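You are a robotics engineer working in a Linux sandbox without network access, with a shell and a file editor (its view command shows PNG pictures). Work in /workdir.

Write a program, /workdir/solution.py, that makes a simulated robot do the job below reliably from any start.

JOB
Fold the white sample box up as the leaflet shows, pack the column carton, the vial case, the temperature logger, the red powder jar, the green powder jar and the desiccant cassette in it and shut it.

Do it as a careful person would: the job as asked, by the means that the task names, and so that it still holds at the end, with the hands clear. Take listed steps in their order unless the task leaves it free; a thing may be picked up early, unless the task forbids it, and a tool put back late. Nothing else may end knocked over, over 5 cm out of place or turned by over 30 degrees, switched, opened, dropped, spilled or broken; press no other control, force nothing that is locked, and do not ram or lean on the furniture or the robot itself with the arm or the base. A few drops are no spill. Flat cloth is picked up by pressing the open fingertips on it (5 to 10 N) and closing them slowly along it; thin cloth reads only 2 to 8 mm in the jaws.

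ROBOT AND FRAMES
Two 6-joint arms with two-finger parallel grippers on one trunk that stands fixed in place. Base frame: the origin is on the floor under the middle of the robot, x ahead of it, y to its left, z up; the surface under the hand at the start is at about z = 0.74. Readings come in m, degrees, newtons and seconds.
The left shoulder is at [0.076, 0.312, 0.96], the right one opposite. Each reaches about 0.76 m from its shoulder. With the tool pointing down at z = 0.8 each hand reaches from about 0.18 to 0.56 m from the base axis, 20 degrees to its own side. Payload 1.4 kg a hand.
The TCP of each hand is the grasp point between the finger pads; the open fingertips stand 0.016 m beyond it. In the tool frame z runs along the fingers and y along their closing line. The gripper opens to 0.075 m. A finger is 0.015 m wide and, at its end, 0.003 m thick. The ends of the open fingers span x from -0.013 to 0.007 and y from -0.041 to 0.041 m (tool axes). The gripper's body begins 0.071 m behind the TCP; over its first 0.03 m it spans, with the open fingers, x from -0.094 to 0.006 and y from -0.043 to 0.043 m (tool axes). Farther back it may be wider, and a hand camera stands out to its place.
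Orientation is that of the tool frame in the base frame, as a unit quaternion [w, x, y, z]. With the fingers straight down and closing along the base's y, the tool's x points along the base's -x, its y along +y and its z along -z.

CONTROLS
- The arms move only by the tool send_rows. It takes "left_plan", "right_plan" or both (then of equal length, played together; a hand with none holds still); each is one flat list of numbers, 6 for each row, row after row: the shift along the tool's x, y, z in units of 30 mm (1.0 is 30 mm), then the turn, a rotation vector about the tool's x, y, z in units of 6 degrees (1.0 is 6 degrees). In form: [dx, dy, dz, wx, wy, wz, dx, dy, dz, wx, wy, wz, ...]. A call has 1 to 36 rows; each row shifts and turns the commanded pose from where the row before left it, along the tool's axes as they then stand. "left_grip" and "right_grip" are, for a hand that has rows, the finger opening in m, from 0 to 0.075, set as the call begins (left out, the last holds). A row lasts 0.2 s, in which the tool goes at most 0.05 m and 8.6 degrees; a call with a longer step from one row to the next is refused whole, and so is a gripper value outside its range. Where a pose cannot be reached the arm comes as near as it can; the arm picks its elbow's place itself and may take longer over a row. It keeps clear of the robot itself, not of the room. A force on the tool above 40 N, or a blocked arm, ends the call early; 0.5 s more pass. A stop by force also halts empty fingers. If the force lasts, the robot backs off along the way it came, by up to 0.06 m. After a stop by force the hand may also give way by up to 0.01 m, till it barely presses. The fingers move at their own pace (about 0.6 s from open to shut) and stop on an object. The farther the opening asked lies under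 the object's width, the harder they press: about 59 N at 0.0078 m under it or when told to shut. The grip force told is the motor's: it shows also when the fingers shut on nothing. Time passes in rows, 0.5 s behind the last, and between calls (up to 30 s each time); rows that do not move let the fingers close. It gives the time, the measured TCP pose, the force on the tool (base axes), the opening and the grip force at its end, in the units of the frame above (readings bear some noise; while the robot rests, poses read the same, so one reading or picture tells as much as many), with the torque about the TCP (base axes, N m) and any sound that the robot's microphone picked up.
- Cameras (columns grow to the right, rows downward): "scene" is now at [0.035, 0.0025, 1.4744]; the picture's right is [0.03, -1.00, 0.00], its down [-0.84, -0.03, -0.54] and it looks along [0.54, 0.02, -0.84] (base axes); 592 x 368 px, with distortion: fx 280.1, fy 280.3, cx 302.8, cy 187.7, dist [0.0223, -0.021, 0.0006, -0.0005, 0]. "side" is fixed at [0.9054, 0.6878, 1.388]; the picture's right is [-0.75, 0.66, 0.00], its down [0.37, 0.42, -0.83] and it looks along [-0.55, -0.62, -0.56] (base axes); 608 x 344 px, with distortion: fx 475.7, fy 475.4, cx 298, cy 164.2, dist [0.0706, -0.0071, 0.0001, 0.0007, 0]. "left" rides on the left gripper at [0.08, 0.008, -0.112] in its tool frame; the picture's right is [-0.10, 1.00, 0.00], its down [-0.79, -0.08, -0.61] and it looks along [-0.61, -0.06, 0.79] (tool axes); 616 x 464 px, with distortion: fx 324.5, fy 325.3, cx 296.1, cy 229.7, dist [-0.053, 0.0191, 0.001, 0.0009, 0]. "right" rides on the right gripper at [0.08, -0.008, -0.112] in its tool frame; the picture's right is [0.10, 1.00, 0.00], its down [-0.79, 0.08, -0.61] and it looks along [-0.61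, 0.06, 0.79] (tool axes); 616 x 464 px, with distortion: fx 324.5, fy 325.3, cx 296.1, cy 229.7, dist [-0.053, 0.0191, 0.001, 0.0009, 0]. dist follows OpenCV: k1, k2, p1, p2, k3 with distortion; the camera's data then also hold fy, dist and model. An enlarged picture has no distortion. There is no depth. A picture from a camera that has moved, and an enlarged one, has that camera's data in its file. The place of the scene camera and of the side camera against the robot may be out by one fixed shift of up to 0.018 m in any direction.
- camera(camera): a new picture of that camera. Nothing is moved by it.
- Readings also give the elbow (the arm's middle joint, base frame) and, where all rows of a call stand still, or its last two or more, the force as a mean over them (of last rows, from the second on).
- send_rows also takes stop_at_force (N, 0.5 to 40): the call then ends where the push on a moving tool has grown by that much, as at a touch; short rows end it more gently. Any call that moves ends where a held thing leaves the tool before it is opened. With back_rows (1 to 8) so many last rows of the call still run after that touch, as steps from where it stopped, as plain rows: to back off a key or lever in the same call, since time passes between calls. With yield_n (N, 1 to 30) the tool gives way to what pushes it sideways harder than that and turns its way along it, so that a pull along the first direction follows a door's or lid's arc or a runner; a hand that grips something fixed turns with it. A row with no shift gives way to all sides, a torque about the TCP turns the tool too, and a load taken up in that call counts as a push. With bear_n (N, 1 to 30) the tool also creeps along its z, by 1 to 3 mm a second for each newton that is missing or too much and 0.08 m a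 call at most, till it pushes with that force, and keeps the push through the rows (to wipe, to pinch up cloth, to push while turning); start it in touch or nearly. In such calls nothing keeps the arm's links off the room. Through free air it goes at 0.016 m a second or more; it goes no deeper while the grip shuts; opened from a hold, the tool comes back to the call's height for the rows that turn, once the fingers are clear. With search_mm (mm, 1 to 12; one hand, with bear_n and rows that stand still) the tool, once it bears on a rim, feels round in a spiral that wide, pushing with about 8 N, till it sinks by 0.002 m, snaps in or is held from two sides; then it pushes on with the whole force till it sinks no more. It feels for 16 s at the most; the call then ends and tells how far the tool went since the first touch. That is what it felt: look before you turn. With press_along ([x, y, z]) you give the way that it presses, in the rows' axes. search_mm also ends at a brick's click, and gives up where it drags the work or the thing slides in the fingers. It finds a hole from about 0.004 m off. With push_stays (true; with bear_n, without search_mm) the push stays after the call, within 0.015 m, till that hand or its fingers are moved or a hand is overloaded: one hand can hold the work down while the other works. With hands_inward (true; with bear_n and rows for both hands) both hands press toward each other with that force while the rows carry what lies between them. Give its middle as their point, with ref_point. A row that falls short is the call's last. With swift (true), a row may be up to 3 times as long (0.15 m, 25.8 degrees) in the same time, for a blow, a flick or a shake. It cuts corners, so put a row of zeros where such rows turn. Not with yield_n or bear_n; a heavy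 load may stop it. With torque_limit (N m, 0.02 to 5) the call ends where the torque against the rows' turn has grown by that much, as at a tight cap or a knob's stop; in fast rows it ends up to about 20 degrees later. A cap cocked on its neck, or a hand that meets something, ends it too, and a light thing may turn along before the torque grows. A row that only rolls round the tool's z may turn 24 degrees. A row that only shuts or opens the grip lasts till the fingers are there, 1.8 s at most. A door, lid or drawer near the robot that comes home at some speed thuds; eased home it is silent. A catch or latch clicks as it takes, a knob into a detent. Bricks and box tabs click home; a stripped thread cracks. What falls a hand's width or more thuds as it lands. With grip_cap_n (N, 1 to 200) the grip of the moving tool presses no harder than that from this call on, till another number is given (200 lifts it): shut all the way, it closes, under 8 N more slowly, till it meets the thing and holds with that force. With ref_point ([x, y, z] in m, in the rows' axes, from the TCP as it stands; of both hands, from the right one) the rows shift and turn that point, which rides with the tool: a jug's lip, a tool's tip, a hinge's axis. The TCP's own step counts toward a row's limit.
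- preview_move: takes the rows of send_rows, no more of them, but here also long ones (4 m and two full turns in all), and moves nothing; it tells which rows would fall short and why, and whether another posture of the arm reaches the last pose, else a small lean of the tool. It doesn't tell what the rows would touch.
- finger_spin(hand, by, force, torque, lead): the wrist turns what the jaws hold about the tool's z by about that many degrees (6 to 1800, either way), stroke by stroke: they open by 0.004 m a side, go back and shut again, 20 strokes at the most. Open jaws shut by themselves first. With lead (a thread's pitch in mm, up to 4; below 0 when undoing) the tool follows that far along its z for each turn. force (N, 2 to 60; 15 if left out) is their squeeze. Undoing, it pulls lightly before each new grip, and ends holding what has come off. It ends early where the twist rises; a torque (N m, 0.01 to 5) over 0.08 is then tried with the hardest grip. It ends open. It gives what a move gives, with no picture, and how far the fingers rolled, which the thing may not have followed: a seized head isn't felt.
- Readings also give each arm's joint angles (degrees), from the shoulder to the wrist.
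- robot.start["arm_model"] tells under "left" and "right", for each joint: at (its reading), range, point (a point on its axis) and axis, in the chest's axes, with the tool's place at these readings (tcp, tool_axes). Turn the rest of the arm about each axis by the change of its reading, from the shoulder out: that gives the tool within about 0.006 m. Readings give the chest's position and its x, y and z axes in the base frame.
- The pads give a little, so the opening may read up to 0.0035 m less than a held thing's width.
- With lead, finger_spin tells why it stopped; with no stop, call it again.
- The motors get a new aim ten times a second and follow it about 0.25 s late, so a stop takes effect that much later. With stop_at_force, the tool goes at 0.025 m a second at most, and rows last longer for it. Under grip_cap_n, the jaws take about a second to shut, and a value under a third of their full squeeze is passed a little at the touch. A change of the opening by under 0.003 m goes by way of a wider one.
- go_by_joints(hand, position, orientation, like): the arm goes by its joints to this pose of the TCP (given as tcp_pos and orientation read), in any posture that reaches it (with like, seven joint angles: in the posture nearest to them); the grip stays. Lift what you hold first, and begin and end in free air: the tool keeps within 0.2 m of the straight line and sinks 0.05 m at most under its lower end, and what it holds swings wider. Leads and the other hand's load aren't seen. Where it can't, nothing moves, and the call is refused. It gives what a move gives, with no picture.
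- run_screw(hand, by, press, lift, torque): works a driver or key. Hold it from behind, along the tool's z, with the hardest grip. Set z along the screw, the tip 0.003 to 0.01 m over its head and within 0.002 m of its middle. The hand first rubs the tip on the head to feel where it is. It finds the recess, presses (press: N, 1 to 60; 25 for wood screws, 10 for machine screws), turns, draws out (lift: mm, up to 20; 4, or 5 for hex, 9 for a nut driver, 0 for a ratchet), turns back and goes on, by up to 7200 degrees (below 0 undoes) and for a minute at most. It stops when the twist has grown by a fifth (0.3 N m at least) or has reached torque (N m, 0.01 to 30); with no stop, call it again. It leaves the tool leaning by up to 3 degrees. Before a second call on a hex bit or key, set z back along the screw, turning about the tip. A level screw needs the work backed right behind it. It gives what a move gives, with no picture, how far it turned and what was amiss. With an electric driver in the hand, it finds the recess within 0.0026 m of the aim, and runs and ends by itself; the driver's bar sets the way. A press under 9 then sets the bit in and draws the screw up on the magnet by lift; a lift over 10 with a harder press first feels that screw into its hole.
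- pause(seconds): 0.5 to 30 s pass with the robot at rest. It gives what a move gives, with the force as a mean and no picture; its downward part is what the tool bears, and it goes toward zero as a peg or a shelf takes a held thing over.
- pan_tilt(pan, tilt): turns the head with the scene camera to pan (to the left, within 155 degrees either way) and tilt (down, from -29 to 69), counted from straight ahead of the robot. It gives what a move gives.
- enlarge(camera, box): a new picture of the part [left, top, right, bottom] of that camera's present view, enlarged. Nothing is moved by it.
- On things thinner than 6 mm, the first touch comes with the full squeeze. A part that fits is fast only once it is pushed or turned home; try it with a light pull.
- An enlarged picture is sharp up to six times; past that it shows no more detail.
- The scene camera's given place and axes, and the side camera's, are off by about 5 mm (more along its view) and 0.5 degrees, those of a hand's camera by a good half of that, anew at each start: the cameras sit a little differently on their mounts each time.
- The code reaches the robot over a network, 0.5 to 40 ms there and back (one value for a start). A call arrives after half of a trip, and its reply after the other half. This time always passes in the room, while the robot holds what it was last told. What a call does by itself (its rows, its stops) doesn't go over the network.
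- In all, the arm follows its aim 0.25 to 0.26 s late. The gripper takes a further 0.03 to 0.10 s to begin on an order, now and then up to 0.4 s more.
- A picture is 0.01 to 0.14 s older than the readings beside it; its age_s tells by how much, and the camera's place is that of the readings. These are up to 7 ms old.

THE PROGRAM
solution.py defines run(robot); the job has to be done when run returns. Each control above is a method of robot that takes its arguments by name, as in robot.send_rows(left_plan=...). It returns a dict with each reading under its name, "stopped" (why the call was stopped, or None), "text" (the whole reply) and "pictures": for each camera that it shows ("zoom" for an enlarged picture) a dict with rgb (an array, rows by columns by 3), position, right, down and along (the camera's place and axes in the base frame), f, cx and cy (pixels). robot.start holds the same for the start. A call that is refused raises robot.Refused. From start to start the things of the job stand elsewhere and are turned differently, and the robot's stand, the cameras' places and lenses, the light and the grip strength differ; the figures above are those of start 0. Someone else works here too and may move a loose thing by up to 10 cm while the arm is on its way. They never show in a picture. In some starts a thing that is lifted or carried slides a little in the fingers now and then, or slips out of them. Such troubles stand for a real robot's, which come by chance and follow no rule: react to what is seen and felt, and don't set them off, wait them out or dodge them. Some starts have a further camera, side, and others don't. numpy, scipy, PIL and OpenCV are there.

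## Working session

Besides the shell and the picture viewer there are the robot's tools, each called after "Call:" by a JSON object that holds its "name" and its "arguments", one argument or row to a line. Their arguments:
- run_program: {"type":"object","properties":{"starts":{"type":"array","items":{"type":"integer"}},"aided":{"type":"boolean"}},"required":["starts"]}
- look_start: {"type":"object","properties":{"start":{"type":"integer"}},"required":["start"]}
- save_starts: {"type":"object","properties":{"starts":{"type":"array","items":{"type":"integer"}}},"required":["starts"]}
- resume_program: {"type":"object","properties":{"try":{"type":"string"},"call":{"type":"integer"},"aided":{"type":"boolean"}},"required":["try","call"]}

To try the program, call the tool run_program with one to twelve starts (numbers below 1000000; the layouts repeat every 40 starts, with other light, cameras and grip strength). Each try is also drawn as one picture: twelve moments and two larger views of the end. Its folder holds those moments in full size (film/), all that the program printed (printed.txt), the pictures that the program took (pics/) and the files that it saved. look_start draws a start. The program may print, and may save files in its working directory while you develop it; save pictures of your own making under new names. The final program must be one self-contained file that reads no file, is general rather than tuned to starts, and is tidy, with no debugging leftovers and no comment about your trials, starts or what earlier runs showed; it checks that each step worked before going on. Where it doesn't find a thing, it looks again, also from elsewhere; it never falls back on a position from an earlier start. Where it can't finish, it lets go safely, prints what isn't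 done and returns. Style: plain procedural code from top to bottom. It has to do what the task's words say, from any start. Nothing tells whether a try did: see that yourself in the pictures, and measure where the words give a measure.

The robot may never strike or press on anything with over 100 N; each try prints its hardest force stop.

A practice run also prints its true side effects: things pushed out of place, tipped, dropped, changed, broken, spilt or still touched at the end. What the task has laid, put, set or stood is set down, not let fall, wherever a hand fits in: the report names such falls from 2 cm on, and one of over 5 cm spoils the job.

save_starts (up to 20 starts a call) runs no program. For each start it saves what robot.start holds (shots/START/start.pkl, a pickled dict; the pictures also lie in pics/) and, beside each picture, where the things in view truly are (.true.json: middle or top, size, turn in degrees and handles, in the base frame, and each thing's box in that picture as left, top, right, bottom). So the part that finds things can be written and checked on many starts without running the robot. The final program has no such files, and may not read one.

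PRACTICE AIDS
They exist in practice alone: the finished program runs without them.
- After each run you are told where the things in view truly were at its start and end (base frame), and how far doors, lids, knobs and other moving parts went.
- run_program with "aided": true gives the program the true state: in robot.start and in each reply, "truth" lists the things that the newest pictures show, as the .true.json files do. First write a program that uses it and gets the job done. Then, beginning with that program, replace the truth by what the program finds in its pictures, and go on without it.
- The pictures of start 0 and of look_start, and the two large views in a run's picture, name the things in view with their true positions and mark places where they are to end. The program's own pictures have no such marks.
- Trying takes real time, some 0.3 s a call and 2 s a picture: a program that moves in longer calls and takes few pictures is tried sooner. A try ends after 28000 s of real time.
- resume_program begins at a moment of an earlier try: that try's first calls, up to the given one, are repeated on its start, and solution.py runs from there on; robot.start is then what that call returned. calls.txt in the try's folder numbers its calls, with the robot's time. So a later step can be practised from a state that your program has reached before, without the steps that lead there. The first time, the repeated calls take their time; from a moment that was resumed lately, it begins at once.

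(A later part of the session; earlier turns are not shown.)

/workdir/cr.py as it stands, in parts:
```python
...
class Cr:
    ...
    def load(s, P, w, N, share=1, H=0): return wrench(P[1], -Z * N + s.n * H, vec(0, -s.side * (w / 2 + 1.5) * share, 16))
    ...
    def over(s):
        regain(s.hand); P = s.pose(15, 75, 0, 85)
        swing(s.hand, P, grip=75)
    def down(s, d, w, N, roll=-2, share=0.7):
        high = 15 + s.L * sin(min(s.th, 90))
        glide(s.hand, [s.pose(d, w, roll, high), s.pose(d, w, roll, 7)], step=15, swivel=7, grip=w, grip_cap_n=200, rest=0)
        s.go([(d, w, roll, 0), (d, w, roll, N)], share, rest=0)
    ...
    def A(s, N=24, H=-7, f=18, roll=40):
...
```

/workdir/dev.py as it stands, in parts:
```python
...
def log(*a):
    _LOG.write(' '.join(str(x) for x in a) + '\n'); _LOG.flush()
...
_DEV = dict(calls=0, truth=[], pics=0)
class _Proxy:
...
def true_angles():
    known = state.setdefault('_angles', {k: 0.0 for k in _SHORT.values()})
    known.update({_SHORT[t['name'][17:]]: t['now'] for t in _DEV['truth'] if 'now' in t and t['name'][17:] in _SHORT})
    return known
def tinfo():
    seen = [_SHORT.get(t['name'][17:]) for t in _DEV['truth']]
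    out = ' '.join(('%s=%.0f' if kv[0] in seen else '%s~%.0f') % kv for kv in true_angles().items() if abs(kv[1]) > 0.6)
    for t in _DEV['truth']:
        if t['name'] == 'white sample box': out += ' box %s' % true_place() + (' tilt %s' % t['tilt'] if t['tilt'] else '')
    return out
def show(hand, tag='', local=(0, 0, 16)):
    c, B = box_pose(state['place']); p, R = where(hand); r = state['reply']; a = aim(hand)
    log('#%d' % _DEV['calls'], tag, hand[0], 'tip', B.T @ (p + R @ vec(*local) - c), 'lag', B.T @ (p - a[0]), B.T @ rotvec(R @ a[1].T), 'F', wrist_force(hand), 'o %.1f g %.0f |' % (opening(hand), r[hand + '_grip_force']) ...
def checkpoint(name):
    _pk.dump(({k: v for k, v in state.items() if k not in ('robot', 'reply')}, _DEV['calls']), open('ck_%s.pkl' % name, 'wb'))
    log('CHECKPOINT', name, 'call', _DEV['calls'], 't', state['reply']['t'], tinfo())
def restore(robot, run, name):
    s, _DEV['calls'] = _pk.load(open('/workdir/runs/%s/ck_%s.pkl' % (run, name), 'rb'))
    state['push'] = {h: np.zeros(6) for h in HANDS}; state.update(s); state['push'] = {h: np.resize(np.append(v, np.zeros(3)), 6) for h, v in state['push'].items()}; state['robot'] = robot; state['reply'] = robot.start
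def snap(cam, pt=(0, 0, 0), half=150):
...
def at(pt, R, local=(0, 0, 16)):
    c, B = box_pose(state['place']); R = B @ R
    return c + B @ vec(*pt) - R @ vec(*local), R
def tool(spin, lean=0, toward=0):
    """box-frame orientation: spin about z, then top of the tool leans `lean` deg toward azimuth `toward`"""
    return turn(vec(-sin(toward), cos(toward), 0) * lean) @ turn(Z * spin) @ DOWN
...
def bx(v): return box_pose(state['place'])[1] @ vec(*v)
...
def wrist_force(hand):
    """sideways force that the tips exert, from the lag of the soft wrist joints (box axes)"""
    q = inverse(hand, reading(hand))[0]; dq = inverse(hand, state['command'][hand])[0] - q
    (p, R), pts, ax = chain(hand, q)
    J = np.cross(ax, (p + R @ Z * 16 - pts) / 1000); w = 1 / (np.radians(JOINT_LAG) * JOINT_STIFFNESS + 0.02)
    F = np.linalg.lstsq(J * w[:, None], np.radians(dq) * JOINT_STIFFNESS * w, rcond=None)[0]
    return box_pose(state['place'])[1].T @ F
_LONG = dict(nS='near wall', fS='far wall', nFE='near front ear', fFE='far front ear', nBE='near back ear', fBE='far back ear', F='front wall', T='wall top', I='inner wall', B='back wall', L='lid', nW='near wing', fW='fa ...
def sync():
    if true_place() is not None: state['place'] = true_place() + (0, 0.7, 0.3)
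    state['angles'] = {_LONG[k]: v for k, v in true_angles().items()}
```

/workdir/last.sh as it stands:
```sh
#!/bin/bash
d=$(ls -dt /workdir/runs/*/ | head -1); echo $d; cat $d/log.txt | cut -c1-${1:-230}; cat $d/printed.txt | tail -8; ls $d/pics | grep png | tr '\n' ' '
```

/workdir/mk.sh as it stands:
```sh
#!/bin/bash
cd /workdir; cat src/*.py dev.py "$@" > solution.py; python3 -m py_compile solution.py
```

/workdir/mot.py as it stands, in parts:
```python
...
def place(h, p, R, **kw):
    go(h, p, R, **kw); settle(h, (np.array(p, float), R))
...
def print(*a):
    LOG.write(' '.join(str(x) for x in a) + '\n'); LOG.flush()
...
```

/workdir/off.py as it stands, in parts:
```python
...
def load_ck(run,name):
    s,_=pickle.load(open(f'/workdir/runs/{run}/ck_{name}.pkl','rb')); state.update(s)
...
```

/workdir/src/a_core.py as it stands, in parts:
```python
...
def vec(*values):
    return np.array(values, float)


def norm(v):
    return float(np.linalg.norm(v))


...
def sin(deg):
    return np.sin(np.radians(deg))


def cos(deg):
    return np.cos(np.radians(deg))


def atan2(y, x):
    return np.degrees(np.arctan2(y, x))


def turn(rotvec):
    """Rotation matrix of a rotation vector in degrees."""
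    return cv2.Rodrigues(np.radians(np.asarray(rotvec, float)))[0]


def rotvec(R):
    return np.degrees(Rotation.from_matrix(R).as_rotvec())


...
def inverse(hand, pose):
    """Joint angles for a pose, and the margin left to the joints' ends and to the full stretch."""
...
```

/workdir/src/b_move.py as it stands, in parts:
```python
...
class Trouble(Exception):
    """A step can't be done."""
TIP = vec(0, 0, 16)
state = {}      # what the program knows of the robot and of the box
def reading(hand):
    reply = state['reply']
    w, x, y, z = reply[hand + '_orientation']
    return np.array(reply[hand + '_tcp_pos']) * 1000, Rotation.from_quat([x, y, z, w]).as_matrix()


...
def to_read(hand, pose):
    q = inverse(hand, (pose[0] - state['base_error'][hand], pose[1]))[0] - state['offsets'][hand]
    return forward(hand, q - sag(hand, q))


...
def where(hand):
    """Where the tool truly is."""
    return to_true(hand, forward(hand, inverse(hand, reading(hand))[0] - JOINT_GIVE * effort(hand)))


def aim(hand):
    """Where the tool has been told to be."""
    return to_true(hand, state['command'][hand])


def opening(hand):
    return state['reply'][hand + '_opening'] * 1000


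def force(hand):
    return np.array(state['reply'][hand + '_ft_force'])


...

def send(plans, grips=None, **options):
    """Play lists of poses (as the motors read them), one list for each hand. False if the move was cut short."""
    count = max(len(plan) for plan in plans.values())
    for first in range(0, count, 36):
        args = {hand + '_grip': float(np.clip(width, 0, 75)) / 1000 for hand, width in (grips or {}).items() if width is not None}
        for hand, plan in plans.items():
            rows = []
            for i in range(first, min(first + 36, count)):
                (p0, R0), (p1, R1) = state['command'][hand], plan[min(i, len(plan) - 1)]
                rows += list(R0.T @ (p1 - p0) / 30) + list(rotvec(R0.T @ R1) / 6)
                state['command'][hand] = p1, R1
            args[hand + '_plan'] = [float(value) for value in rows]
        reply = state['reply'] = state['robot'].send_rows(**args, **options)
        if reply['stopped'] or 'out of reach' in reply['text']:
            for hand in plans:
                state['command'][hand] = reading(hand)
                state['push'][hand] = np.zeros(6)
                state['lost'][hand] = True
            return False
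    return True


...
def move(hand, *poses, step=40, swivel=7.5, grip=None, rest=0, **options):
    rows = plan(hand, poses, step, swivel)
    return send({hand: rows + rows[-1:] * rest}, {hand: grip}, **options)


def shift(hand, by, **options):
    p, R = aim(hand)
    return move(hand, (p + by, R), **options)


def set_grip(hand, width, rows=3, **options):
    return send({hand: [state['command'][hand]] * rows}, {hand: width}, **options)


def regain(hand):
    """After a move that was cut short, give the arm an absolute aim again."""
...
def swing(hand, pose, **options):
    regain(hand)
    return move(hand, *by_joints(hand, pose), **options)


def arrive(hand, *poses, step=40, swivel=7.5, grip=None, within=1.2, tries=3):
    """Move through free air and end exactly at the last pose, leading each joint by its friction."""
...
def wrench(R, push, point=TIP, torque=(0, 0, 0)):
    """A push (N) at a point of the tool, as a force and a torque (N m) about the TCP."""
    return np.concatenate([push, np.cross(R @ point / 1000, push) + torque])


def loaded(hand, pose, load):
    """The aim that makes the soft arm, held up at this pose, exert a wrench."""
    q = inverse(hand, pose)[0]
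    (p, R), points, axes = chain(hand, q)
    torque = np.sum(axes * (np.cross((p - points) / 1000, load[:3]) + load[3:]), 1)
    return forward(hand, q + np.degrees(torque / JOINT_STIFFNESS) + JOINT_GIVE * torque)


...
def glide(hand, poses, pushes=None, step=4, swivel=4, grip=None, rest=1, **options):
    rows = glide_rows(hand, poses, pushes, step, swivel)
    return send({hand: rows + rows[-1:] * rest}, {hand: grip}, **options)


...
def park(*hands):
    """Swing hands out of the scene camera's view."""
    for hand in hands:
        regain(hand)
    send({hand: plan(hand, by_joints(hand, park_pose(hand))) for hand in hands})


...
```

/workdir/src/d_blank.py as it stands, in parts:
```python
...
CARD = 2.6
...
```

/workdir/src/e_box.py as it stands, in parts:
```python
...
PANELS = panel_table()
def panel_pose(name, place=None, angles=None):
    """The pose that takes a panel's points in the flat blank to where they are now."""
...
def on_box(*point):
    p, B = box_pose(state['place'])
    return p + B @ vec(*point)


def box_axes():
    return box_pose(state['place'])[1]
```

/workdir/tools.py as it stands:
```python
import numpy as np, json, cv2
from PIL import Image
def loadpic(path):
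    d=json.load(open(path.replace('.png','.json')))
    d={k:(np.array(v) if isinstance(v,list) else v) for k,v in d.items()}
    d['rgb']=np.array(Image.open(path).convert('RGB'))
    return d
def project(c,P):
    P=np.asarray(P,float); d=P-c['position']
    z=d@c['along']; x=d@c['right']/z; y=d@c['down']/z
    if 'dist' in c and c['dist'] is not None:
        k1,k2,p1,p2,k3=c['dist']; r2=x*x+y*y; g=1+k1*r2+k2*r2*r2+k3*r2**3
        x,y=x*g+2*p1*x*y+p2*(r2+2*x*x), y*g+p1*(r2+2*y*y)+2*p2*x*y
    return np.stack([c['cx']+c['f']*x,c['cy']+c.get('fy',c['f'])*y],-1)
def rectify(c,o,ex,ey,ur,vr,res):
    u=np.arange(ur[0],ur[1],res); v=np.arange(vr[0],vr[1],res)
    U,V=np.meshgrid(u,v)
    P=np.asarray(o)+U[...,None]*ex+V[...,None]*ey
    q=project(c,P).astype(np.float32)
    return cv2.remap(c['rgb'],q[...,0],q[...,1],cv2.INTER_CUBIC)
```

View /workdir/v/a.png

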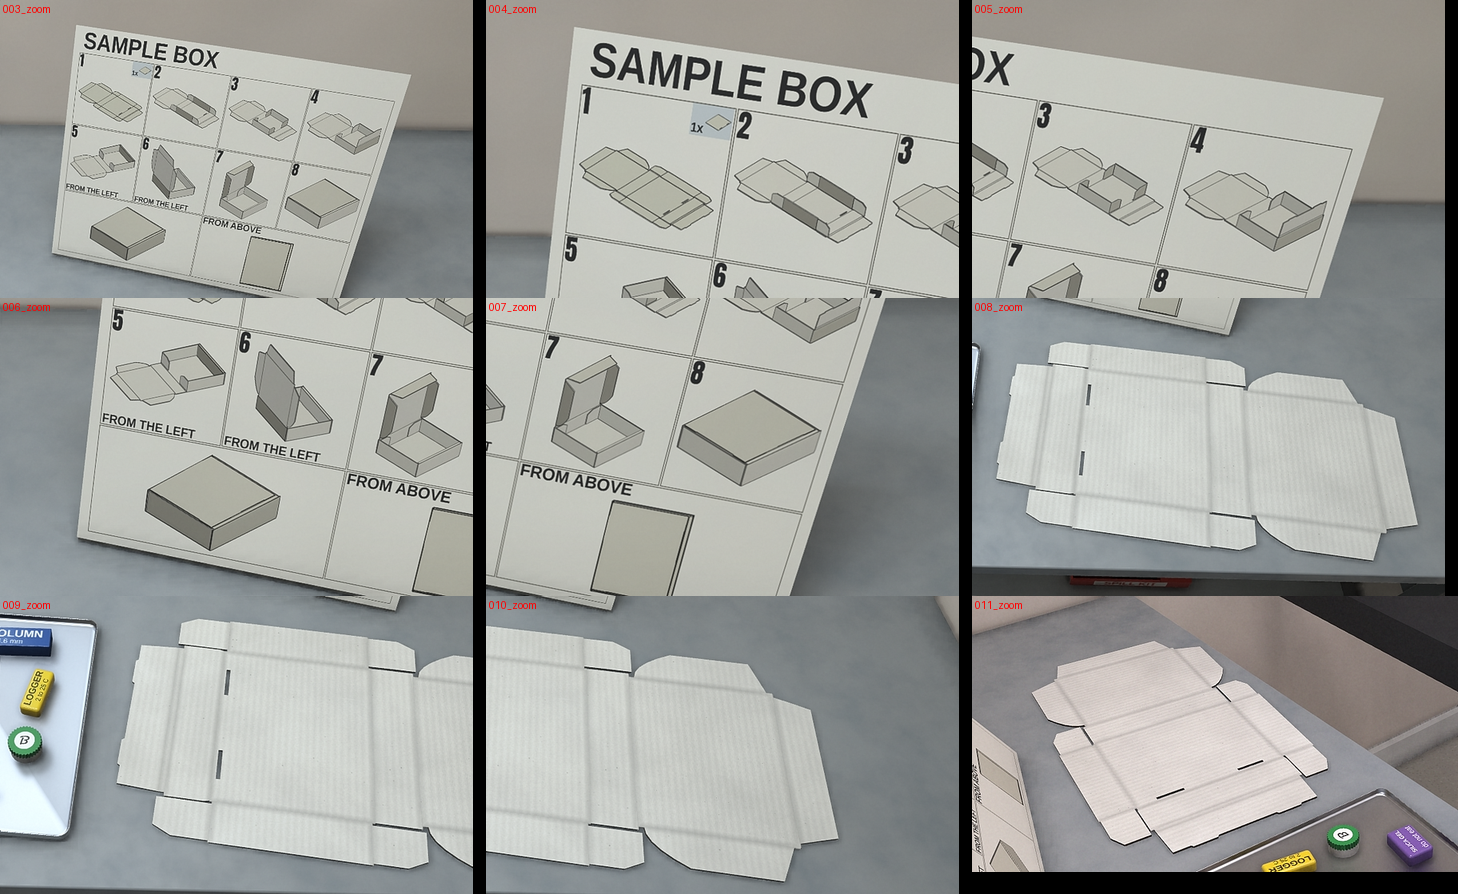

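View /workdir/runs/027_start17/pics/283_zoom.png

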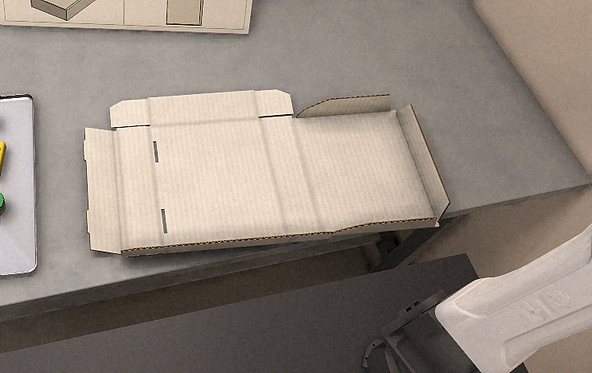

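```bash
cd /workdir && nproc && python3 - <<'E'
import re
s=open('src/b_move.py').read()
s=s.replace("def send(plans, grips=None, **options):","def send(plans, grips=None, batch=36, **options):")
s=s.replace("for first in range(0, count, 36):","for first in range(0, count, batch):").replace("min(first + 36, count)","min(first + batch, count)")
open('src/b_move.py','w').write(s)
E
cat > src/g_crease.py <<'E'


# ---------------------------------------------------------------- creasing a flap with one hand
# One finger pins the card behind the crease, the other catches the flap's edge; the hand rolls and closes.

WIDTH = {'near wall': 48.5, 'far wall': 48.5, 'near wing': 39.2, 'far wing': 39.2, 'lid flap': 43.0, 'inner wall': 45.3}


def flap_angle(name):
    return state['angles'][name] + (state['angles']['wall top'] if name == 'inner wall' else 0)


def crease_at(name, side, along):
    _, point, out, _ = PANELS[name]
    out = box_axes() @ out
    axis = np.cross(out, Z)
    return dict(hinge=on_box(point[0], point[1], CARD) + axis * along, out=out, axis=axis, side=side, width=WIDTH[name],
                angle=flap_angle(name), upright=np.array([np.cross(side * out, -Z), side * out, -Z]).T)


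def bite_pose(crease, pin, width, roll, lift=0):
    """The pose with one fingertip `pin` mm behind the crease."""
    R = turn(crease['axis'] * roll) @ crease['upright']
    return crease['hinge'] - crease['out'] * pin + Z * lift - R @ vec(-3, -crease['side'] * width / 2, 16), R


def best_crease(name):
    """The place along a crease, and the way round of the hand, that leave the arm most room."""
    def room(crease):
        return min(inverse('right', to_read('right', bite_pose(crease, *step)))[1] for step in ((5, 60, -2), (0, 45, 45), (30, 75, 0), (10, 3, 45)))

    options = [(crease_at(name, side, along), along) for side in (1, -1) for along in (0, -20, 20)]
    return max(options, key=lambda option: min(room(option[0]), 25) - abs(option[1]) / 10)[0]


def bite_now(crease):
    """The present distance of the pin behind the crease, the opening and the roll."""
    p, R = where('right')
    width = opening('right')
    pin = (crease['hinge'] - p - R @ vec(0, -crease['side'] * width / 2, 16)) @ crease['out']
    return pin, width, atan2(R[:, 2] @ crease['out'], -R[2, 2])


def bear(crease, steps, press, inward=0, share=1, **options):
    """Go through (pin, opening, roll) steps while the pin bears down. `share` is the part of the load on the pin."""
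    poses = [bite_pose(crease, *step) for step in steps]
    loads = [wrench(pose[1], -Z * press - crease['out'] * inward, vec(0, -crease['side'] * (step[1] / 2 + 1.5) * share, 16))
             for pose, step in zip(poses, steps)]
    return glide('right', poses, loads, batch=5, **{'rest': 0, **options})


def straddle(crease, pin):
    """Set the open jaws down astride the flap."""
    regain('right')
    high = 15 + crease['width'] * sin(min(crease['angle'], 90))
    above = bite_pose(crease, pin, 75, -2, max(high, 70))
    if norm(aim('right')[0] - above[0]) > 60 and not swing('right', above, grip=75, grip_cap_n=200):
        return False
    return (glide('right', [bite_pose(crease, pin, 75, -2, lift) for lift in (high, 7)], step=15, swivel=7, grip=75, grip_cap_n=200, rest=0)
            and bear(crease, [(pin, 75, -2)], 0) and bear(crease, [(pin, 75, -2)], 6, share=0))


def roll_up(crease, rolls, press, inward):
    """Roll about the pin with the flap's edge held in the jaws."""
    def span(pin, roll):
        rise = crease['width'] * sin(crease['angle']) + pin * sin(roll)
        return pin * cos(roll) + np.sqrt(max(crease['width'] ** 2 - rise ** 2, 0))

    for start, end in zip(rolls[:-1], rolls[1:]):
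        pin, width, _ = bite_now(crease)
        if not bear(crease, [(pin, max(width + span(pin, end) - span(pin, start), 3), end)], press, inward):
            return False
        trace(crease, 'roll')
    return True


def draw_over(crease, roll, press, inward, last, squeeze):
    """Close the rolled jaws step by step, so that the free finger draws the flap over."""
    for _ in range(5):
        pin, width, _ = bite_now(crease)
        if width < last + 4:
            break
        goal = max(width - 18, last)
        if not bear(crease, [(pin, goal, roll)], press, inward, rest=1, grip=goal, grip_cap_n=squeeze):
            return False
        trace(crease, 'draw')
        if opening('right') > width - 3:
            break
    return True


def let_go(crease):
    pin, width, roll = bite_now(crease)
    if width < 60 and not state['lost']['right']:
        bear(crease, [(pin, 75, roll)], 10, step=9, grip=75, grip_cap_n=200)
    glide('right', [bite_pose(crease, pin, 75, roll, 3), bite_pose(crease, pin, 75, roll * 0.6, 25), bite_pose(crease, min(pin, 25), 75, 0, 80)],
          step=14, swivel=7, grip=75, grip_cap_n=200, rest=0)
    regain('right')


def lift_flap(crease, press=24, inward=7, squeeze=18):
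    """Raise a flap that lies flat."""
    pin = 68 - crease['width'] * cos(crease['angle'])
    if straddle(crease, pin) and bear(crease, [(pin, 68, -2)], 6, share=0, grip=0, grip_cap_n=5, rest=3):
        pin, width, _ = bite_now(crease)
        if bear(crease, [(pin, width, -2.5)], press, inward, share=0.5) and set_grip('right', 0, rows=2, grip_cap_n=squeeze):
            trace(crease, 'firm')
            roll_up(crease, (-2, 9, 20, 31, 42), press, inward)


def tip_flap(crease, press=22, inward=6, squeeze=14):
    """Turn a partly raised flap over."""
    pin = 69 - crease['width'] * cos(crease['angle']) - 1.3 * sin(crease['angle'])
    if (straddle(crease, pin) and bear(crease, [(pin, 75, -2)], press, inward, share=0.8)
            and bear(crease, [(pin, 67, -2)], press, inward, share=0.8, grip=0, grip_cap_n=squeeze, rest=2)
            and roll_up(crease, (-2, 14, 30), press, inward)):
        draw_over(crease, 30, press, inward, 8, squeeze)


def overbend_flap(crease, press=20, inward=4, squeeze=20, last=16):
    """Bend a standing flap far over, so that it springs back to upright."""
    pin = min(69 - crease['width'] * cos(crease['angle']) - 1.3 * sin(crease['angle']), crease['width'] + 3)
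    if straddle(crease, pin) and bear(crease, [(pin, 75, -2), (pin, 75, 28)], 14, swivel=6):
        draw_over(crease, 28, press, inward, last, squeeze)


def crease_flap(name, least):
    """Work a flap until it stands at `least` degrees or more by itself."""
    for _ in range(9):
        if flap_angle(name) >= least:
            return
        crease = best_crease(name)
        trace(crease, '-- ' + name)
        (lift_flap if crease['angle'] < 13 else tip_flap if crease['angle'] < 55 else overbend_flap)(crease)
        let_go(crease)
        look()
    if flap_angle(name) < least:
        raise Trouble('the %s would not stay up' % name)


# ---------------------------------------------------------------- moving the box by a wall

def wall_pose(name, along, height, side, inside=0, place=None):
    """The tool astride a side wall, its fingertips `height` mm up the wall and `inside` mm off its middle plane."""
    p, R = panel_pose(name, place)
    _, point, out, _ = PANELS[name]
    up, inward = R @ out, R @ Z
    axes = np.array([np.cross(side * inward, -up), side * inward, -up]).T
    return p + R @ (point + Y * along) + up * height + inward * inside - axes @ TIP, axes


def slide_box(goal):
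    """Take the near wall and slide the box to a new place."""
    places = [state['place'] + (goal - state['place']) * t for t in np.linspace(0, 1, 5)]

    def room(side):
        return min(inverse('right', wall_pose('near wall', 0, height, side, place=place))[1] for place in places for height in (15, 90))

    side = max((1, -1), key=room)
    if swing('right', wall_pose('near wall', 0, 90, side), grip=40, grip_cap_n=200) and arrive('right', wall_pose('near wall', 0, 18, side), step=20):
        set_grip('right', 0, grip_cap_n=25)
        glide('right', [wall_pose('near wall', 0, 18, side, place=place) for place in places[1:]], step=10, swivel=3)
    set_grip('right', 40, rows=2, grip_cap_n=200)
    p, R = aim('right')
    move('right', (p - R[:, 2] * 75, R))
    regain('right')
    look()
E
cat >> dev.py <<'E'
def look():
    sync(); log('   look #%d t%.0f' % (_DEV['calls'], state['reply']['t']), tinfo())
_DEV['trace'] = True
def trace(crease, tag):
    if not _DEV['trace'] and tag[0] != '-': return
    pin, w, roll = bite_now(crease); F = bx(wrist_force('right'))
    moving = {k: v for k, v in true_angles().items() if abs(v - state['angles'][_LONG[k]]) > 3}
    log('#%d' % _DEV['calls'], tag, 'd%.0f o%.0f r%.0f N%.0f f%.0f g%.0f' % (pin, w, roll, -F[2], norm(force('right')), state['reply']['right_grip_force']), ' '.join('%s=%.0f' % kv for kv in moving.items()))
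E
cat > e17.py <<'E'
def run(robot):
    robot = _Proxy(robot); restore(robot, '008_start17', 'cal'); look()
    crease_flap('near wall', 74); checkpoint('near')
    slide_box(vec(370, -180, 0)); checkpoint('slid')
    crease_flap('far wall', 74); checkpoint('far')
    park('right'); snap('scene', (0, -70, 20), 220)
E
./mk.sh e17.py
```

```text
2
```

Call:
{"name": "resume_program", "arguments": {
  "try": "008_start17",
  "call": 34,
  "aided": true
}}

```text
start 17: the program crashed; ended at 121 s after 46 calls; force stops 0; side effects: none; picture: runs/028_start17/film.png
truly, at the start (base frame, m): white sample box middle [0.433, -0.177, 0.741], turned 175.0 degrees; column carton middle [0.537, 0.143, 0.754], turned -93.0 degrees; white sample box inside top [0.433, -0.178, 0.743], turned 175.0 degrees; vial case middle [0.471, 0.191, 0.754], turned -102.0 degrees; temperature logger middle [0.462, 0.098, 0.752], turned -16.0 degrees; red powder jar middle [0.4, 0.206, 0.754], turned -96.0 degrees; green powder jar middle [0.39, 0.107, 0.754], turned -96.0 degrees; desiccant cassette middle [0.338, 0.162, 0.753], turned -101.0 degrees; steel sample tray middle [0.437, 0.152, 0.746], turned -96.0 degrees; white sample box right front ear middle [0.317, -0.054, 0.741], turned to -0.0 degrees (shut 90.0, open 0.0); white sample box right side middle [0.307, -0.166, 0.741], turned to 0.0 degrees (shut 90.0, open 0.0); white sample box inner wall middle [0.446, -0.012, 0.741], turned to -0.0 degrees (shut 90.0, open 0.0); white sample box wall top middle [0.444, -0.039, 0.741], turned to -0.0 degrees (shut 90.0, open 0.0); white sample box front wall middle [0.442, -0.066, 0.741], turned to -0.0 degrees (shut 90.0, open 0.0); white sample box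 right back ear middle [0.299, -0.276, 0.741], turned to 0.0 degrees (shut 90.0, open 0.0); white sample box back wall middle [0.424, -0.287, 0.741], turned to -0.0 degrees (shut 90.0, open 0.0)
truly, at the end (base frame, m): white sample box middle [0.449, -0.178, 0.741], turned 174.0 degrees; column carton middle [0.537, 0.143, 0.754], turned -93.0 degrees; white sample box inside top [0.448, -0.18, 0.743], turned 174.0 degrees; vial case middle [0.471, 0.191, 0.754], turned -102.0 degrees; temperature logger middle [0.462, 0.098, 0.752], turned -16.0 degrees; red powder jar middle [0.4, 0.206, 0.754], turned -96.0 degrees; green powder jar middle [0.39, 0.107, 0.754], turned -96.0 degrees; desiccant cassette middle [0.338, 0.162, 0.753], turned -101.0 degrees; white sample box right side middle [0.326, -0.166, 0.753], turned to 27.5 degrees (shut 90.0, open 0.0); white sample box right back ear middle [0.315, -0.276, 0.753], turned to 0.1 degrees (shut 90.0, open 0.0); white sample box right front ear middle [0.338, -0.054, 0.753], turned to 0.0 degrees (shut 90.0, open 0.0); white sample box back wall middle [0.438, -0.288, 0.742], turned to 0.1 degrees (shut 90.0, open 0.0); white sample box front wall middle [0.46, -0.068, 0.742], turned to 0.6 degrees (shut 90.0, open 0.0); white sample box wall top middle [0.462, -0.041, 0.742], turned to -0.1 degrees (shut 90.0, open 0.0); white sample box right lid wing middle [0.312, -0.385, 0.742], turned to 0.0 degrees (shut 90.0, open 0.0); white sample box inner wall middle [0.465, -0.014, 0.742], turned to -0.0 degrees (shut 90.0, open 0.0)
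truly, parts that move: white sample box right front ear turns from 90 (shut) to 0 (open) degrees: -0 at the start, -0 to -0 on the way, 0 at the end; white sample box right side turns from 90 (shut) to 0 (open) degrees: 0 at the start, 0 to 57.1 on the way, 27.5 at the end; white sample box inner wall turns from 90 (shut) to 0 (open) degrees: -0 at the start, -0 to -0 on the way, -0 at the end; white sample box wall top turns from 90 (shut) to 0 (open) degrees: -0 at the start, -0.1 to -0 on the way, -0.1 at the end; white sample box front wall turns from 90 (shut) to 0 (open) degrees: -0 at the start, -0 to 0.6 on the way, 0.6 at the end; white sample box right back ear turns from 90 (shut) to 0 (open) degrees: 0 at the start, 0 to 0.1 on the way, 0.1 at the end; white sample box back wall turns from 90 (shut) to 0 (open) degrees: -0 at the start, -0 to 0.2 on the way, 0.1 at the end; white sample box right lid wing turns from 90 (shut) to 0 (open) degrees: 0 at the start, 0 to 0 on the way, 0 at the end
Traceback (most recent call last):
  File "solution.py", line 918, in run
    crease_flap('near wall', 74); checkpoint('near')
    ~~~~~~~~~~~^^^^^^^^^^^^^^^^^
  File "solution.py", line 797, in crease_flap
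    raise Trouble('the %s would not stay up' % name)
<run_path>.Trouble: the near wall would not stay up
```

```bash
cd /workdir && ./last.sh 150
```

```text
/workdir/runs/028_start17/
   look #34 t66  box [ 433. -177.   -5.]
#34 -- near wall d-193 o75 r3 N0 f1 g0 
#41 firm d12 o61 r-2 N26 f26 g16 
#42 roll d12 o61 r9 N29 f26 g15 nS=14
#43 roll d10 o59 r21 N28 f28 g14 nS=29
#44 roll d1 o49 r33 N26 f25 g8 nS=38
#45 roll d-5 o44 r43 N25 f27 g16 nS=44
  #46 STOP stopped in row 1 (right hand): the arm was blocked (hand on something outside); the commanded pose is now the measured one
   look #48 t87 nS=17 box [ 437. -177.   -5.]
#48 -- near wall d2 o75 r-4 N-0 f1 g0 
#54 roll d18 o62 r15 N26 f27 g12 nS=40
#55 roll d14 o50 r30 N24 f23 g8 nS=57
#56 draw d7 o43 r33 N26 f25 g16 nS=52
#57 draw d7 o43 r32 N27 f26 g15 nS=51
   look #59 t104 nS=28 box [ 449. -178.   -6.]
#59 -- near wall d-80 o75 r0 N-0 f2 g0 
  #60 TEXT ['right hand out of reach, approached as far as the arm can: row 11 (row 11: joint 6 at its end (1 is at the shoulder); short by 0.003 m an
  #61 TEXT ['right hand out of reach, approached as far as the arm can: row 1 (row 1: joint 6 at its end (1 is at the shoulder); short by 0.004 m and 
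   look #62 t108 nS=28 box [ 449. -178.   -6.]
#62 -- near wall d-45 o75 r-1 N-0 f1 g0 
  #63 TEXT ['right hand out of reach, approached as far as the arm can: row 1 (row 1: joint 6 at its end (1 is at the shoulder); short by 0.004 m and 
  #64 TEXT ['right hand out of reach, approached as far as the arm can: row 1 (row 1: joint 6 at its end (1 is at the shoulder); short by 0.005 m and 
   look #65 t110 nS=28 box [ 449. -178.   -6.]
#65 -- near wall d-45 o75 r-1 N-0 f1 g0 
  #66 TEXT ['right hand out of reach, approached as far as the arm can: row 1 (row 1: joint 6 at its end (1 is at the shoulder); short by 0.003 m and 
  #67 TEXT ['right hand out of reach, approached as far as the arm can: row 1 (row 1: joint 6 at its end (1 is at the shoulder); short by 0.004 m and 
   look #68 t112 nS=28 box [ 449. -178.   -6.]
#68 -- near wall d-45 o75 r-1 N-0 f1 g0 
  #69 TEXT ['right hand out of reach, approached as far as the arm can: row 1 (row 1: joint 6 at its end (1 is at the shoulder); short by 0.004 m and 
  #70 TEXT ['right hand out of reach, approached as far as the arm can: row 1 (row 1: joint 6 at its end (1 is at the shoulder); short by 0.004 m and 
   look #71 t114 nS=28 box [ 449. -178.   -6.]
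#71 -- near wall d-45 o75 r-1 N-0 f1 g0 
  #72 TEXT ['right hand out of reach, approached as far as the arm can: row 1 (row 1: joint 6 at its end (1 is at the shoulder); short by 0.005 m and 
  #73 TEXT ['right hand out of reach, approached as far as the arm can: row 1 (row 1: joint 6 at its end (1 is at the shoulder); short by 0.004 m and 
   look #74 t117 nS=28 box [ 449. -178.   -6.]
#74 -- near wall d-45 o75 r-1 N-1 f1 g0 
  #75 TEXT ['right hand out of reach, approached as far as the arm can: row 1 (row 1: joint 6 at its end (1 is at the shoulder); short by 0.004 m and 
  #76 TEXT ['right hand out of reach, approached as far as the arm can: row 1 (row 1: joint 6 at its end (1 is at the shoulder); short by 0.004 m and 
   look #77 t119 nS=28 box [ 449. -178.   -6.]
#77 -- near wall d-45 o75 r-1 N-0 f0 g0 
  #78 TEXT ['right hand out of reach, approached as far as the arm can: row 1 (row 1: joint 6 at its end (1 is at the shoulder); short by 0.005 m and 
  #79 TEXT ['right hand out of reach, approached as far as the arm can: row 1 (row 1: joint 6 at its end (1 is at the shoulder); short by 0.004 m and 
   look #80 t121 nS=28 box [ 449. -178.   -6.]
  File "solution.py", line 918, in run
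    crease_flap('near wall', 74); checkpoint('near')
    ~~~~~~~~~~~^^^^^^^^^^^^^^^^^
  File "solution.py", line 797, in crease_flap
    raise Trouble('the %s would not stay up' % name)
<run_path>.Trouble: the near wall would not stay up
ls: cannot access '/workdir/runs/028_start17//pics': No such file or directory
```

```bash
cd /workdir && grep -B1 "STOP" runs/027_start17/log.txt | cut -c1-150 | head -24; head -5 runs/027_start17/calls.txt; sed -n 42,48p runs/028_start17/calls.txt | cut -c1-200
cat > a11.py <<'E'
from off import *
load_ck('008_start17','cal'); state['angles']={k:0 for k in PANELS}
def lag(name,side,pin,w,roll,N,H,place):
    state['place']=vec(*place); c=crease_at(name,side,0); P=bite_pose(c,pin,w,roll)
    L=wrench(P[1],-Z*N-c['out']*H,vec(0,-side*(w/2+1.5),16)); A=loaded('right',P,L)
    dq=inverse('right',A)[0]-inverse('right',P)[0]
    print(name,side,roll,N,H,'tcp lag %.0f'%norm(A[0]-P[0]),'rot %.0f'%norm(rotvec(P[1].T@A[1])),dq,'margin %.0f %.0f'%(inverse('right',P)[1],inverse('right',A)[1]))
for side in (1,-1):
    for r in (20,42): lag('near wall',side,10,55,r,24,7,(435,-177,-5))
for side in (1,-1):
    for r in (0,20,30,42): lag('far wall',side,15,60,r,24,7,(440,-180,-6))
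    lag('far wall',side,15,60,24,20,5,(433,-180,-6))
for r in (20,42): lag('lid flap',1,15,60,r,24,7,(440,-180,-6))
for s in range(20):
    T=json.load(open(f'shots/{s}/pics/000_scene.true.json')); T=T if isinstance(T,list) else T['things']
    b=[t for t in T if t['name']=='white sample box']; tr=[t for t in T if t['name']=='steel sample tray']
    print(s,[np.round(t['centre'][:2],3).tolist()+[round(t['yaw']%360-180)] for t in b],[np.round(t['centre'][:2],3).tolist()+[round(t['yaw'])] for t in tr])
E
python3 a11.py
```

```text
#41 roll d 9.4 z 4.6 roll 20.1 H -5.5 N 26.5 f 27 o 58.8 g 15 | nS=28 box [ 432. -176.   -5.]
  #42 STOP stopped in row 6 (right hand): the force on the tool passed its limit at 40 N (the readings are from after the stop); the commanded pose is
--
#87 firm d 15.0 z -5.8 roll -3.2 H -4.8 N 23.2 f 25 o 62.8 g 15 | nS~81 nFE~1 nBE~1 box [ 445. -181.   -5.]
  #88 STOP stopped in row 8 (right hand): the arm was blocked (hand on something outside); the commanded pose is now the measured one
#88 roll d 7.0 z 4.6 roll 20.4 H 0.0 N -0.0 f 1 o 41.5 g 0 | nS~81 fS=8 nFE~1 nBE~1 box [ 446. -180.   -6.]
  #89 STOP stopped in row 18 (right hand): the arm was blocked (hand on something outside); the commanded pose is now the measured one
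--
#97 firm d 17.7 z -4.1 roll -2.8 H -4.9 N 23.0 f 26 o 65.1 g 15 | nS~80 fS=7 nFE~1 nBE~1 box [ 431. -182.   -4.]
  #98 STOP stopped in row 7 (right hand): the arm was blocked (hand on something outside); the commanded pose is now the measured one
#98 roll d 7.2 z 4.3 roll 21.4 H 0.0 N -0.0 f 2 o 51.4 g 0 | nS~80 fS=14 nFE~1 nBE~1 box [ 428. -182.   -4.]
  #99 STOP stopped in row 18 (right hand): the arm was blocked (hand on something outside); the commanded pose is now the measured one
--
#107 firm d 17.2 z -3.5 roll -2.8 H -4.8 N 23.9 f 26 o 64.0 g 15 | nS~80 fS=11 nFE~1 nBE~1 box [ 417. -184.   -4.]
  #108 STOP stopped in row 7 (right hand): the arm was blocked (hand on something outside); the commanded pose is now the measured one
#108 roll d 5.8 z 3.8 roll 21.4 H 0.0 N -0.0 f 3 o 50.3 g 0 | nS~80 fS=17 nFE~1 nBE~1 box [ 411. -184.   -4.]
  #109 STOP stopped in row 18 (right hand): the arm was blocked (hand on something outside); the commanded pose is now the measured one
--
#117 firm d 13.0 z -3.4 roll -3.2 H -4.8 N 22.6 f 26 o 53.9 g 15 | nS~80 fS=13 nFE~1 nBE~1 box [ 399. -186.   -3.]
  #118 STOP stopped in row 7 (right hand): the arm was blocked (hand on something outside); the commanded pose is now the measured one
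#118 roll d 4.6 z 4.7 roll 21.0 H 0.0 N -0.0 f 1 o 42.9 g 0 | nS~80 fS=16 nFE~1 nBE~1 box [ 395. -184.   -4.]
  #119 STOP stopped in row 18 (right hand): the arm was blocked (hand on something outside); the commanded pose is now the measured one
--
#127 firm d 16.5 z -4.3 roll -3.1 H -5.0 N 24.2 f 26 o 61.3 g 15 | nS~80 fS=11 nFE~1 nBE~1 box [ 384. -187.   -3.]
1 3.8 s send_rows
2 4.8 s pan_tilt
3 4.9 s camera
4 8.8 s send_rows
5 8.8 s camera
42 79.5 s send_rows
43 80.7 s send_rows
44 82.5 s send_rows
45 83.7 s send_rows
46 84.3 s send_rows
47 86.5 s send_rows
48 87.2 s go_by_joints
near wall 1 20 24 7 tcp lag 79 rot 15 [ -0.8   4.6   0.3 -19.3   1.8  -3.4] margin 35 54
near wall 1 42 24 7 tcp lag 133 rot 27 [ -0.8   4.5  -0.5 -29.6   4.1  -4.9] margin 5 34
near wall -1 20 24 7 tcp lag 69 rot 14 [ -0.8   4.5   0.3 -15.5   8.6   3.4] margin 9 5
near wall -1 42 24 7 tcp lag 119 rot 24 [ -0.8   4.4  -0.6 -26.8   7.5   4.9] margin 9 10
far wall 1 0 24 7 tcp lag 143 rot 24 [ 0.9 10.   5.5  7.4  5.1 -1.6] margin 14 16
far wall 1 20 24 7 tcp lag 202 rot 37 [ 0.9 10.   6.7 19.5  1.9 -3.4] margin 13 17
far wall 1 30 24 7 tcp lag 231 rot 43 [ 0.9 10.   7.  24.8  0.2 -4.2] margin 13 17
far wall 1 42 24 7 tcp lag 260 rot 49 [ 0.9 10.   7.1 30.2 -1.5 -4.9] margin 14 19
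far wall 1 24 20 5 tcp lag 173 rot 31 [ 0.6  8.1  5.4 16.9  1.3 -2.9] margin 13 16
far wall -1 0 24 7 tcp lag 128 rot 19 [ 0.8  9.9  4.9  3.2 -6.6  1.6] margin 13 17
far wall -1 20 24 7 tcp lag 176 rot 31 [ 0.8  9.9  6.1 14.  -9.3  3.4] margin 52 47
far wall -1 30 24 7 tcp lag 197 rot 36 [  0.8   9.8   6.4  18.6 -10.2   4.2] margin 52 56
far wall -1 42 24 7 tcp lag 216 rot 40 [  0.8   9.7   6.5  23.  -10.5   4.9] margin 51 56
far wall -1 24 20 5 tcp lag 148 rot 26 [ 0.6  8.   4.9 12.1 -7.8  2.9] margin 53 56
lid flap 1 20 24 7 tcp lag 134 rot 26 [ 2.   7.4  4.6 11.  -9.6 -3.4] margin -46 -42
lid flap 1 42 24 7 tcp lag 135 rot 29 [  2.    7.    3.7   8.6 -18.8  -4.9] margin -56 -51
0 [[0.489, -0.189, -7]] []
1 [[0.371, -0.174, -16]] [[0.404, 0.154, -85]]
2 [[0.322, -0.243, -16]] [[0.338, 0.103, -92]]
3 [[0.431, -0.24, 2]] [[0.426, 0.102, -85]]
4 [[0.511, -0.155, 8]] [[0.475, 0.162, -84]]
5 [[0.461, -0.167, 1]] []
6 [[0.487, -0.218, 5]] [[0.481, 0.098, -89]]
7 [[0.436, -0.177, 11]] [[0.454, 0.161, -87]]
8 [[0.464, -0.075, 21]] [[0.425, 0.25, -85]]
9 [[0.343, -0.204, 2]] [[0.358, 0.106, -85]]
10 [[0.456, -0.221, -10]] []
11 [[0.356, -0.125, 11]] [[0.328, 0.206, -97]]
12 [[0.387, -0.058, -33]] [[0.381, 0.262, -87]]
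13 [[0.339, -0.26, -19]] []
14 [[0.446, -0.108, -1]] [[0.451, 0.206, -93]]
15 [[0.47, -0.282, 17]] []
16 [[0.394, -0.183, -10]] [[0.374, 0.169, -89]]
17 [[0.433, -0.177, -5]] [[0.437, 0.152, -96]]
18 [[0.445, -0.143, 14]] [[0.425, 0.198, -87]]
19 [[0.435, -0.107, -13]] [[0.419, 0.212, -90]]
```

```bash
cd /workdir
cat > e18.py <<'E'
import re
def ramp(name, side, pin, roll, H, batch, top=36, inc=1.0):
    c = crease_at(name, side, 0); P = bite_pose(c, pin, 10, roll)
    regain('right'); swing('right', bite_pose(c, pin, 10, roll, 60), grip=10); glide('right', [bite_pose(c, pin, 10, roll, 5), P], step=15)
    q0 = inverse('right', to_read('right', P))[0]
    Ns = np.arange(4, top, inc)
    rows = [to_read('right', loaded('right', P, wrench(P[1], -Z * N - c['out'] * H * N / 24))) for N in Ns]
    out = 'no stop'
    for k in range(0, len(rows), batch):
        if not send({'right': rows[k:k + batch]}):
            m = re.search(r'row (\d+)', state['reply']['stopped'] or ''); i = k + int(m.group(1)) - 1 if m else k
            p, R = reading('right')
            out = 'N %.0f lag %.0f rot %.0f dq %s' % (Ns[i], norm(rows[i][0] - p), norm(rotvec(R.T @ rows[i][1])), inverse('right', rows[i])[0] - inverse('right', (p, R))[0]); break
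    log('==', name, side, roll, H, batch, out, 'f %.0f' % norm(force('right')))
    state['push']['right'] = np.zeros(6)
    if not state['lost']['right']: move('right', P, step=30)
    move('right', bite_pose(c, pin, 10, roll, 50)); regain('right'); look()
def run(robot):
    robot = _Proxy(robot); restore(robot, '008_start17', 'cal'); look()
    ramp('far wall', -1, 30, 20, 7, 36)
    ramp('far wall', -1, 30, 20, 7, 4)
    ramp('far wall', -1, 30, 40, 0, 36)
    ramp('far wall', -1, 30, 0, 7, 36)
    ramp('near wall', 1, 10, 38, 7, 36)
    for N in (4, 10):
        R = tool(-60)
        swing('right', at((0, 0, 40), R), grip=75); glide('right', [at((0, 0, 8), R), at((0, 0, CARD), R)], step=15)
        glide('right', [at((0, 0, CARD), R)], -Z * N)
        P = at((-30, 0, CARD), R)
        glide('right', [P], -Z * N + bx((-0.4 * N, 0, 0)), step=5); show('right', 'drag %d' % N)
        glide('right', [where('right')]); shift('right', Z * 40); look()
E
./mk.sh e18.py
```

```text
(no output)
```

Call:
{"name": "resume_program", "arguments": {
  "try": "008_start17",
  "call": 34,
  "aided": true
}}

```text
start 17: the program ran to its end; ended at 144 s after 40 calls; force stops 0; side effects: none; picture: runs/029_start17/film.png
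truly, at the start (base frame, m): white sample box middle [0.433, -0.177, 0.741], turned 175.0 degrees; column carton middle [0.537, 0.143, 0.754], turned -93.0 degrees; white sample box inside top [0.433, -0.178, 0.743], turned 175.0 degrees; vial case middle [0.471, 0.191, 0.754], turned -102.0 degrees; temperature logger middle [0.462, 0.098, 0.752], turned -16.0 degrees; red powder jar middle [0.4, 0.206, 0.754], turned -96.0 degrees; green powder jar middle [0.39, 0.107, 0.754], turned -96.0 degrees; desiccant cassette middle [0.338, 0.162, 0.753], turned -101.0 degrees; steel sample tray middle [0.437, 0.152, 0.746], turned -96.0 degrees; white sample box right front ear middle [0.317, -0.054, 0.741], turned to -0.0 degrees (shut 90.0, open 0.0); white sample box right side middle [0.307, -0.166, 0.741], turned to 0.0 degrees (shut 90.0, open 0.0); white sample box inner wall middle [0.446, -0.012, 0.741], turned to -0.0 degrees (shut 90.0, open 0.0); white sample box wall top middle [0.444, -0.039, 0.741], turned to -0.0 degrees (shut 90.0, open 0.0); white sample box front wall middle [0.442, -0.066, 0.741], turned to -0.0 degrees (shut 90.0, open 0.0); white sample box right back ear middle [0.299, -0.276, 0.741], turned to 0.0 degrees (shut 90.0, open 0.0); white sample box back wall middle [0.424, -0.287, 0.741], turned to -0.0 degrees (shut 90.0, open 0.0)
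truly, at the end (base frame, m): white sample box middle [0.383, -0.178, 0.741], turned 177.0 degrees; column carton middle [0.537, 0.143, 0.754], turned -93.0 degrees; white sample box inside top [0.383, -0.179, 0.743], turned 177.0 degrees; vial case middle [0.471, 0.191, 0.754], turned -102.0 degrees; temperature logger middle [0.462, 0.098, 0.752], turned -16.0 degrees; red powder jar middle [0.4, 0.206, 0.754], turned -96.0 degrees; green powder jar middle [0.39, 0.107, 0.754], turned -96.0 degrees; desiccant cassette middle [0.338, 0.162, 0.753], turned -101.0 degrees; white sample box back wall middle [0.377, -0.288, 0.742], turned to 0.0 degrees (shut 90.0, open 0.0); white sample box front wall middle [0.389, -0.067, 0.742], turned to 0.1 degrees (shut 90.0, open 0.0); white sample box right side middle [0.258, -0.171, 0.742], turned to 0.1 degrees (shut 90.0, open 0.0); white sample box left side middle [0.509, -0.184, 0.742], turned to 0.1 degrees (shut 90.0, open 0.0); white sample box wall top middle [0.39, -0.04, 0.742], turned to 0.1 degrees (shut 90.0, open 0.0); white sample box right back ear middle [0.252, -0.281, 0.742], turned to 0.1 degrees (shut 90.0, open 0.0); white sample box right front ear middle [0.263, -0.059, 0.742], turned to 0.1 degrees (shut 90.0, open 0.0); white sample box inner wall middle [0.391, -0.013, 0.742], turned to 0.1 degrees (shut 90.0, open 0.0)
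truly, parts that move: white sample box right front ear turns from 90 (shut) to 0 (open) degrees: -0 at the start, -0 to 0.1 on the way, 0.1 at the end; white sample box right side turns from 90 (shut) to 0 (open) degrees: 0 at the start, 0 to 0.1 on the way, 0.1 at the end; white sample box inner wall turns from 90 (shut) to 0 (open) degrees: -0 at the start, -0 to 0.1 on the way, 0.1 at the end; white sample box wall top turns from 90 (shut) to 0 (open) degrees: -0 at the start, -0 to 0.1 on the way, 0.1 at the end; white sample box front wall turns from 90 (shut) to 0 (open) degrees: -0 at the start, -0 to 0.3 on the way, 0.1 at the end; white sample box right back ear turns from 90 (shut) to 0 (open) degrees: 0 at the start, 0 to 0.1 on the way, 0.1 at the end; white sample box back wall turns from 90 (shut) to 0 (open) degrees: -0 at the start, -0 to 0.1 on the way, 0 at the end; white sample box right lid wing turns from 90 (shut) to 0 (open) degrees: 0 at the start, 0 to 0 on the way, 0 at the end
```

```bash
cd /workdir && ./last.sh 170 2>/dev/null
```

```text
/workdir/runs/029_start17/
   look #34 t66  box [ 433. -177.   -5.]
  #37 STOP stopped in row 28 (right hand): the arm was blocked (hand on something outside); the commanded pose is now the measured one
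== far wall -1 20 7 36 N 31 lag 241 rot 46 dq [  1.1  13.1   7.8  22.7 -15.8   5.1] f 4
   look #39 t80  box [ 430. -178.   -4.]
  #45 STOP stopped in row 4 (right hand): the arm was blocked (hand on something outside); the commanded pose is now the measured one
== far wall -1 20 7 4 N 19 lag 156 rot 29 dq [ 0.6  8.2  4.9 14.1 -9.5  3.2] f 1
   look #47 t90  box [ 431. -178.   -5.]
  #50 STOP stopped in row 32 (right hand): the arm was blocked (hand on something outside); the commanded pose is now the measured one
== far wall -1 40 0 36 N 35 lag 249 rot 48 dq [  0.3  12.5   5.8  27.  -17.7   6.6] f 10
   look #52 t102  box [ 429. -179.   -4.]
  #55 STOP stopped in row 28 (right hand): the arm was blocked (hand on something outside); the commanded pose is now the measured one
== far wall -1 0 7 36 N 31 lag 173 rot 31 dq [  0.7  13.    6.4   9.1 -11.7   2.2] f 2
   look #57 t114  box [ 429. -180.   -5.]
  #60 STOP stopped in row 24 (right hand): the arm was blocked (hand on something outside); the commanded pose is now the measured one
== near wall 1 38 7 36 N 27 lag 167 rot 37 dq [ -0.6   5.   -0.4 -39.1   4.8  -6.2] f 1
   look #62 t125  box [ 429. -180.   -5.]
#66 drag 4 r tip [-27.2   0.7   3.3] lag [23.3  5.9  8.7] [ 1.5 -4.1 -0.4] F [-1.4  0.8 -5. ] o 74.8 g 0 |  box [ 405. -178.   -4.]
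   look #68 t136  box [ 405. -178.   -4.]
#72 drag 10 r tip [-28.4  -2.4   1.7] lag [51.5 14.3 17.2] [ 4.  -9.7 -1.5] F [ -3.8   1.8 -12.2] o 75.0 g 0 |  box [ 383. -178.   -3.]
   look #74 t144  box [ 383. -178.   -3.]
```

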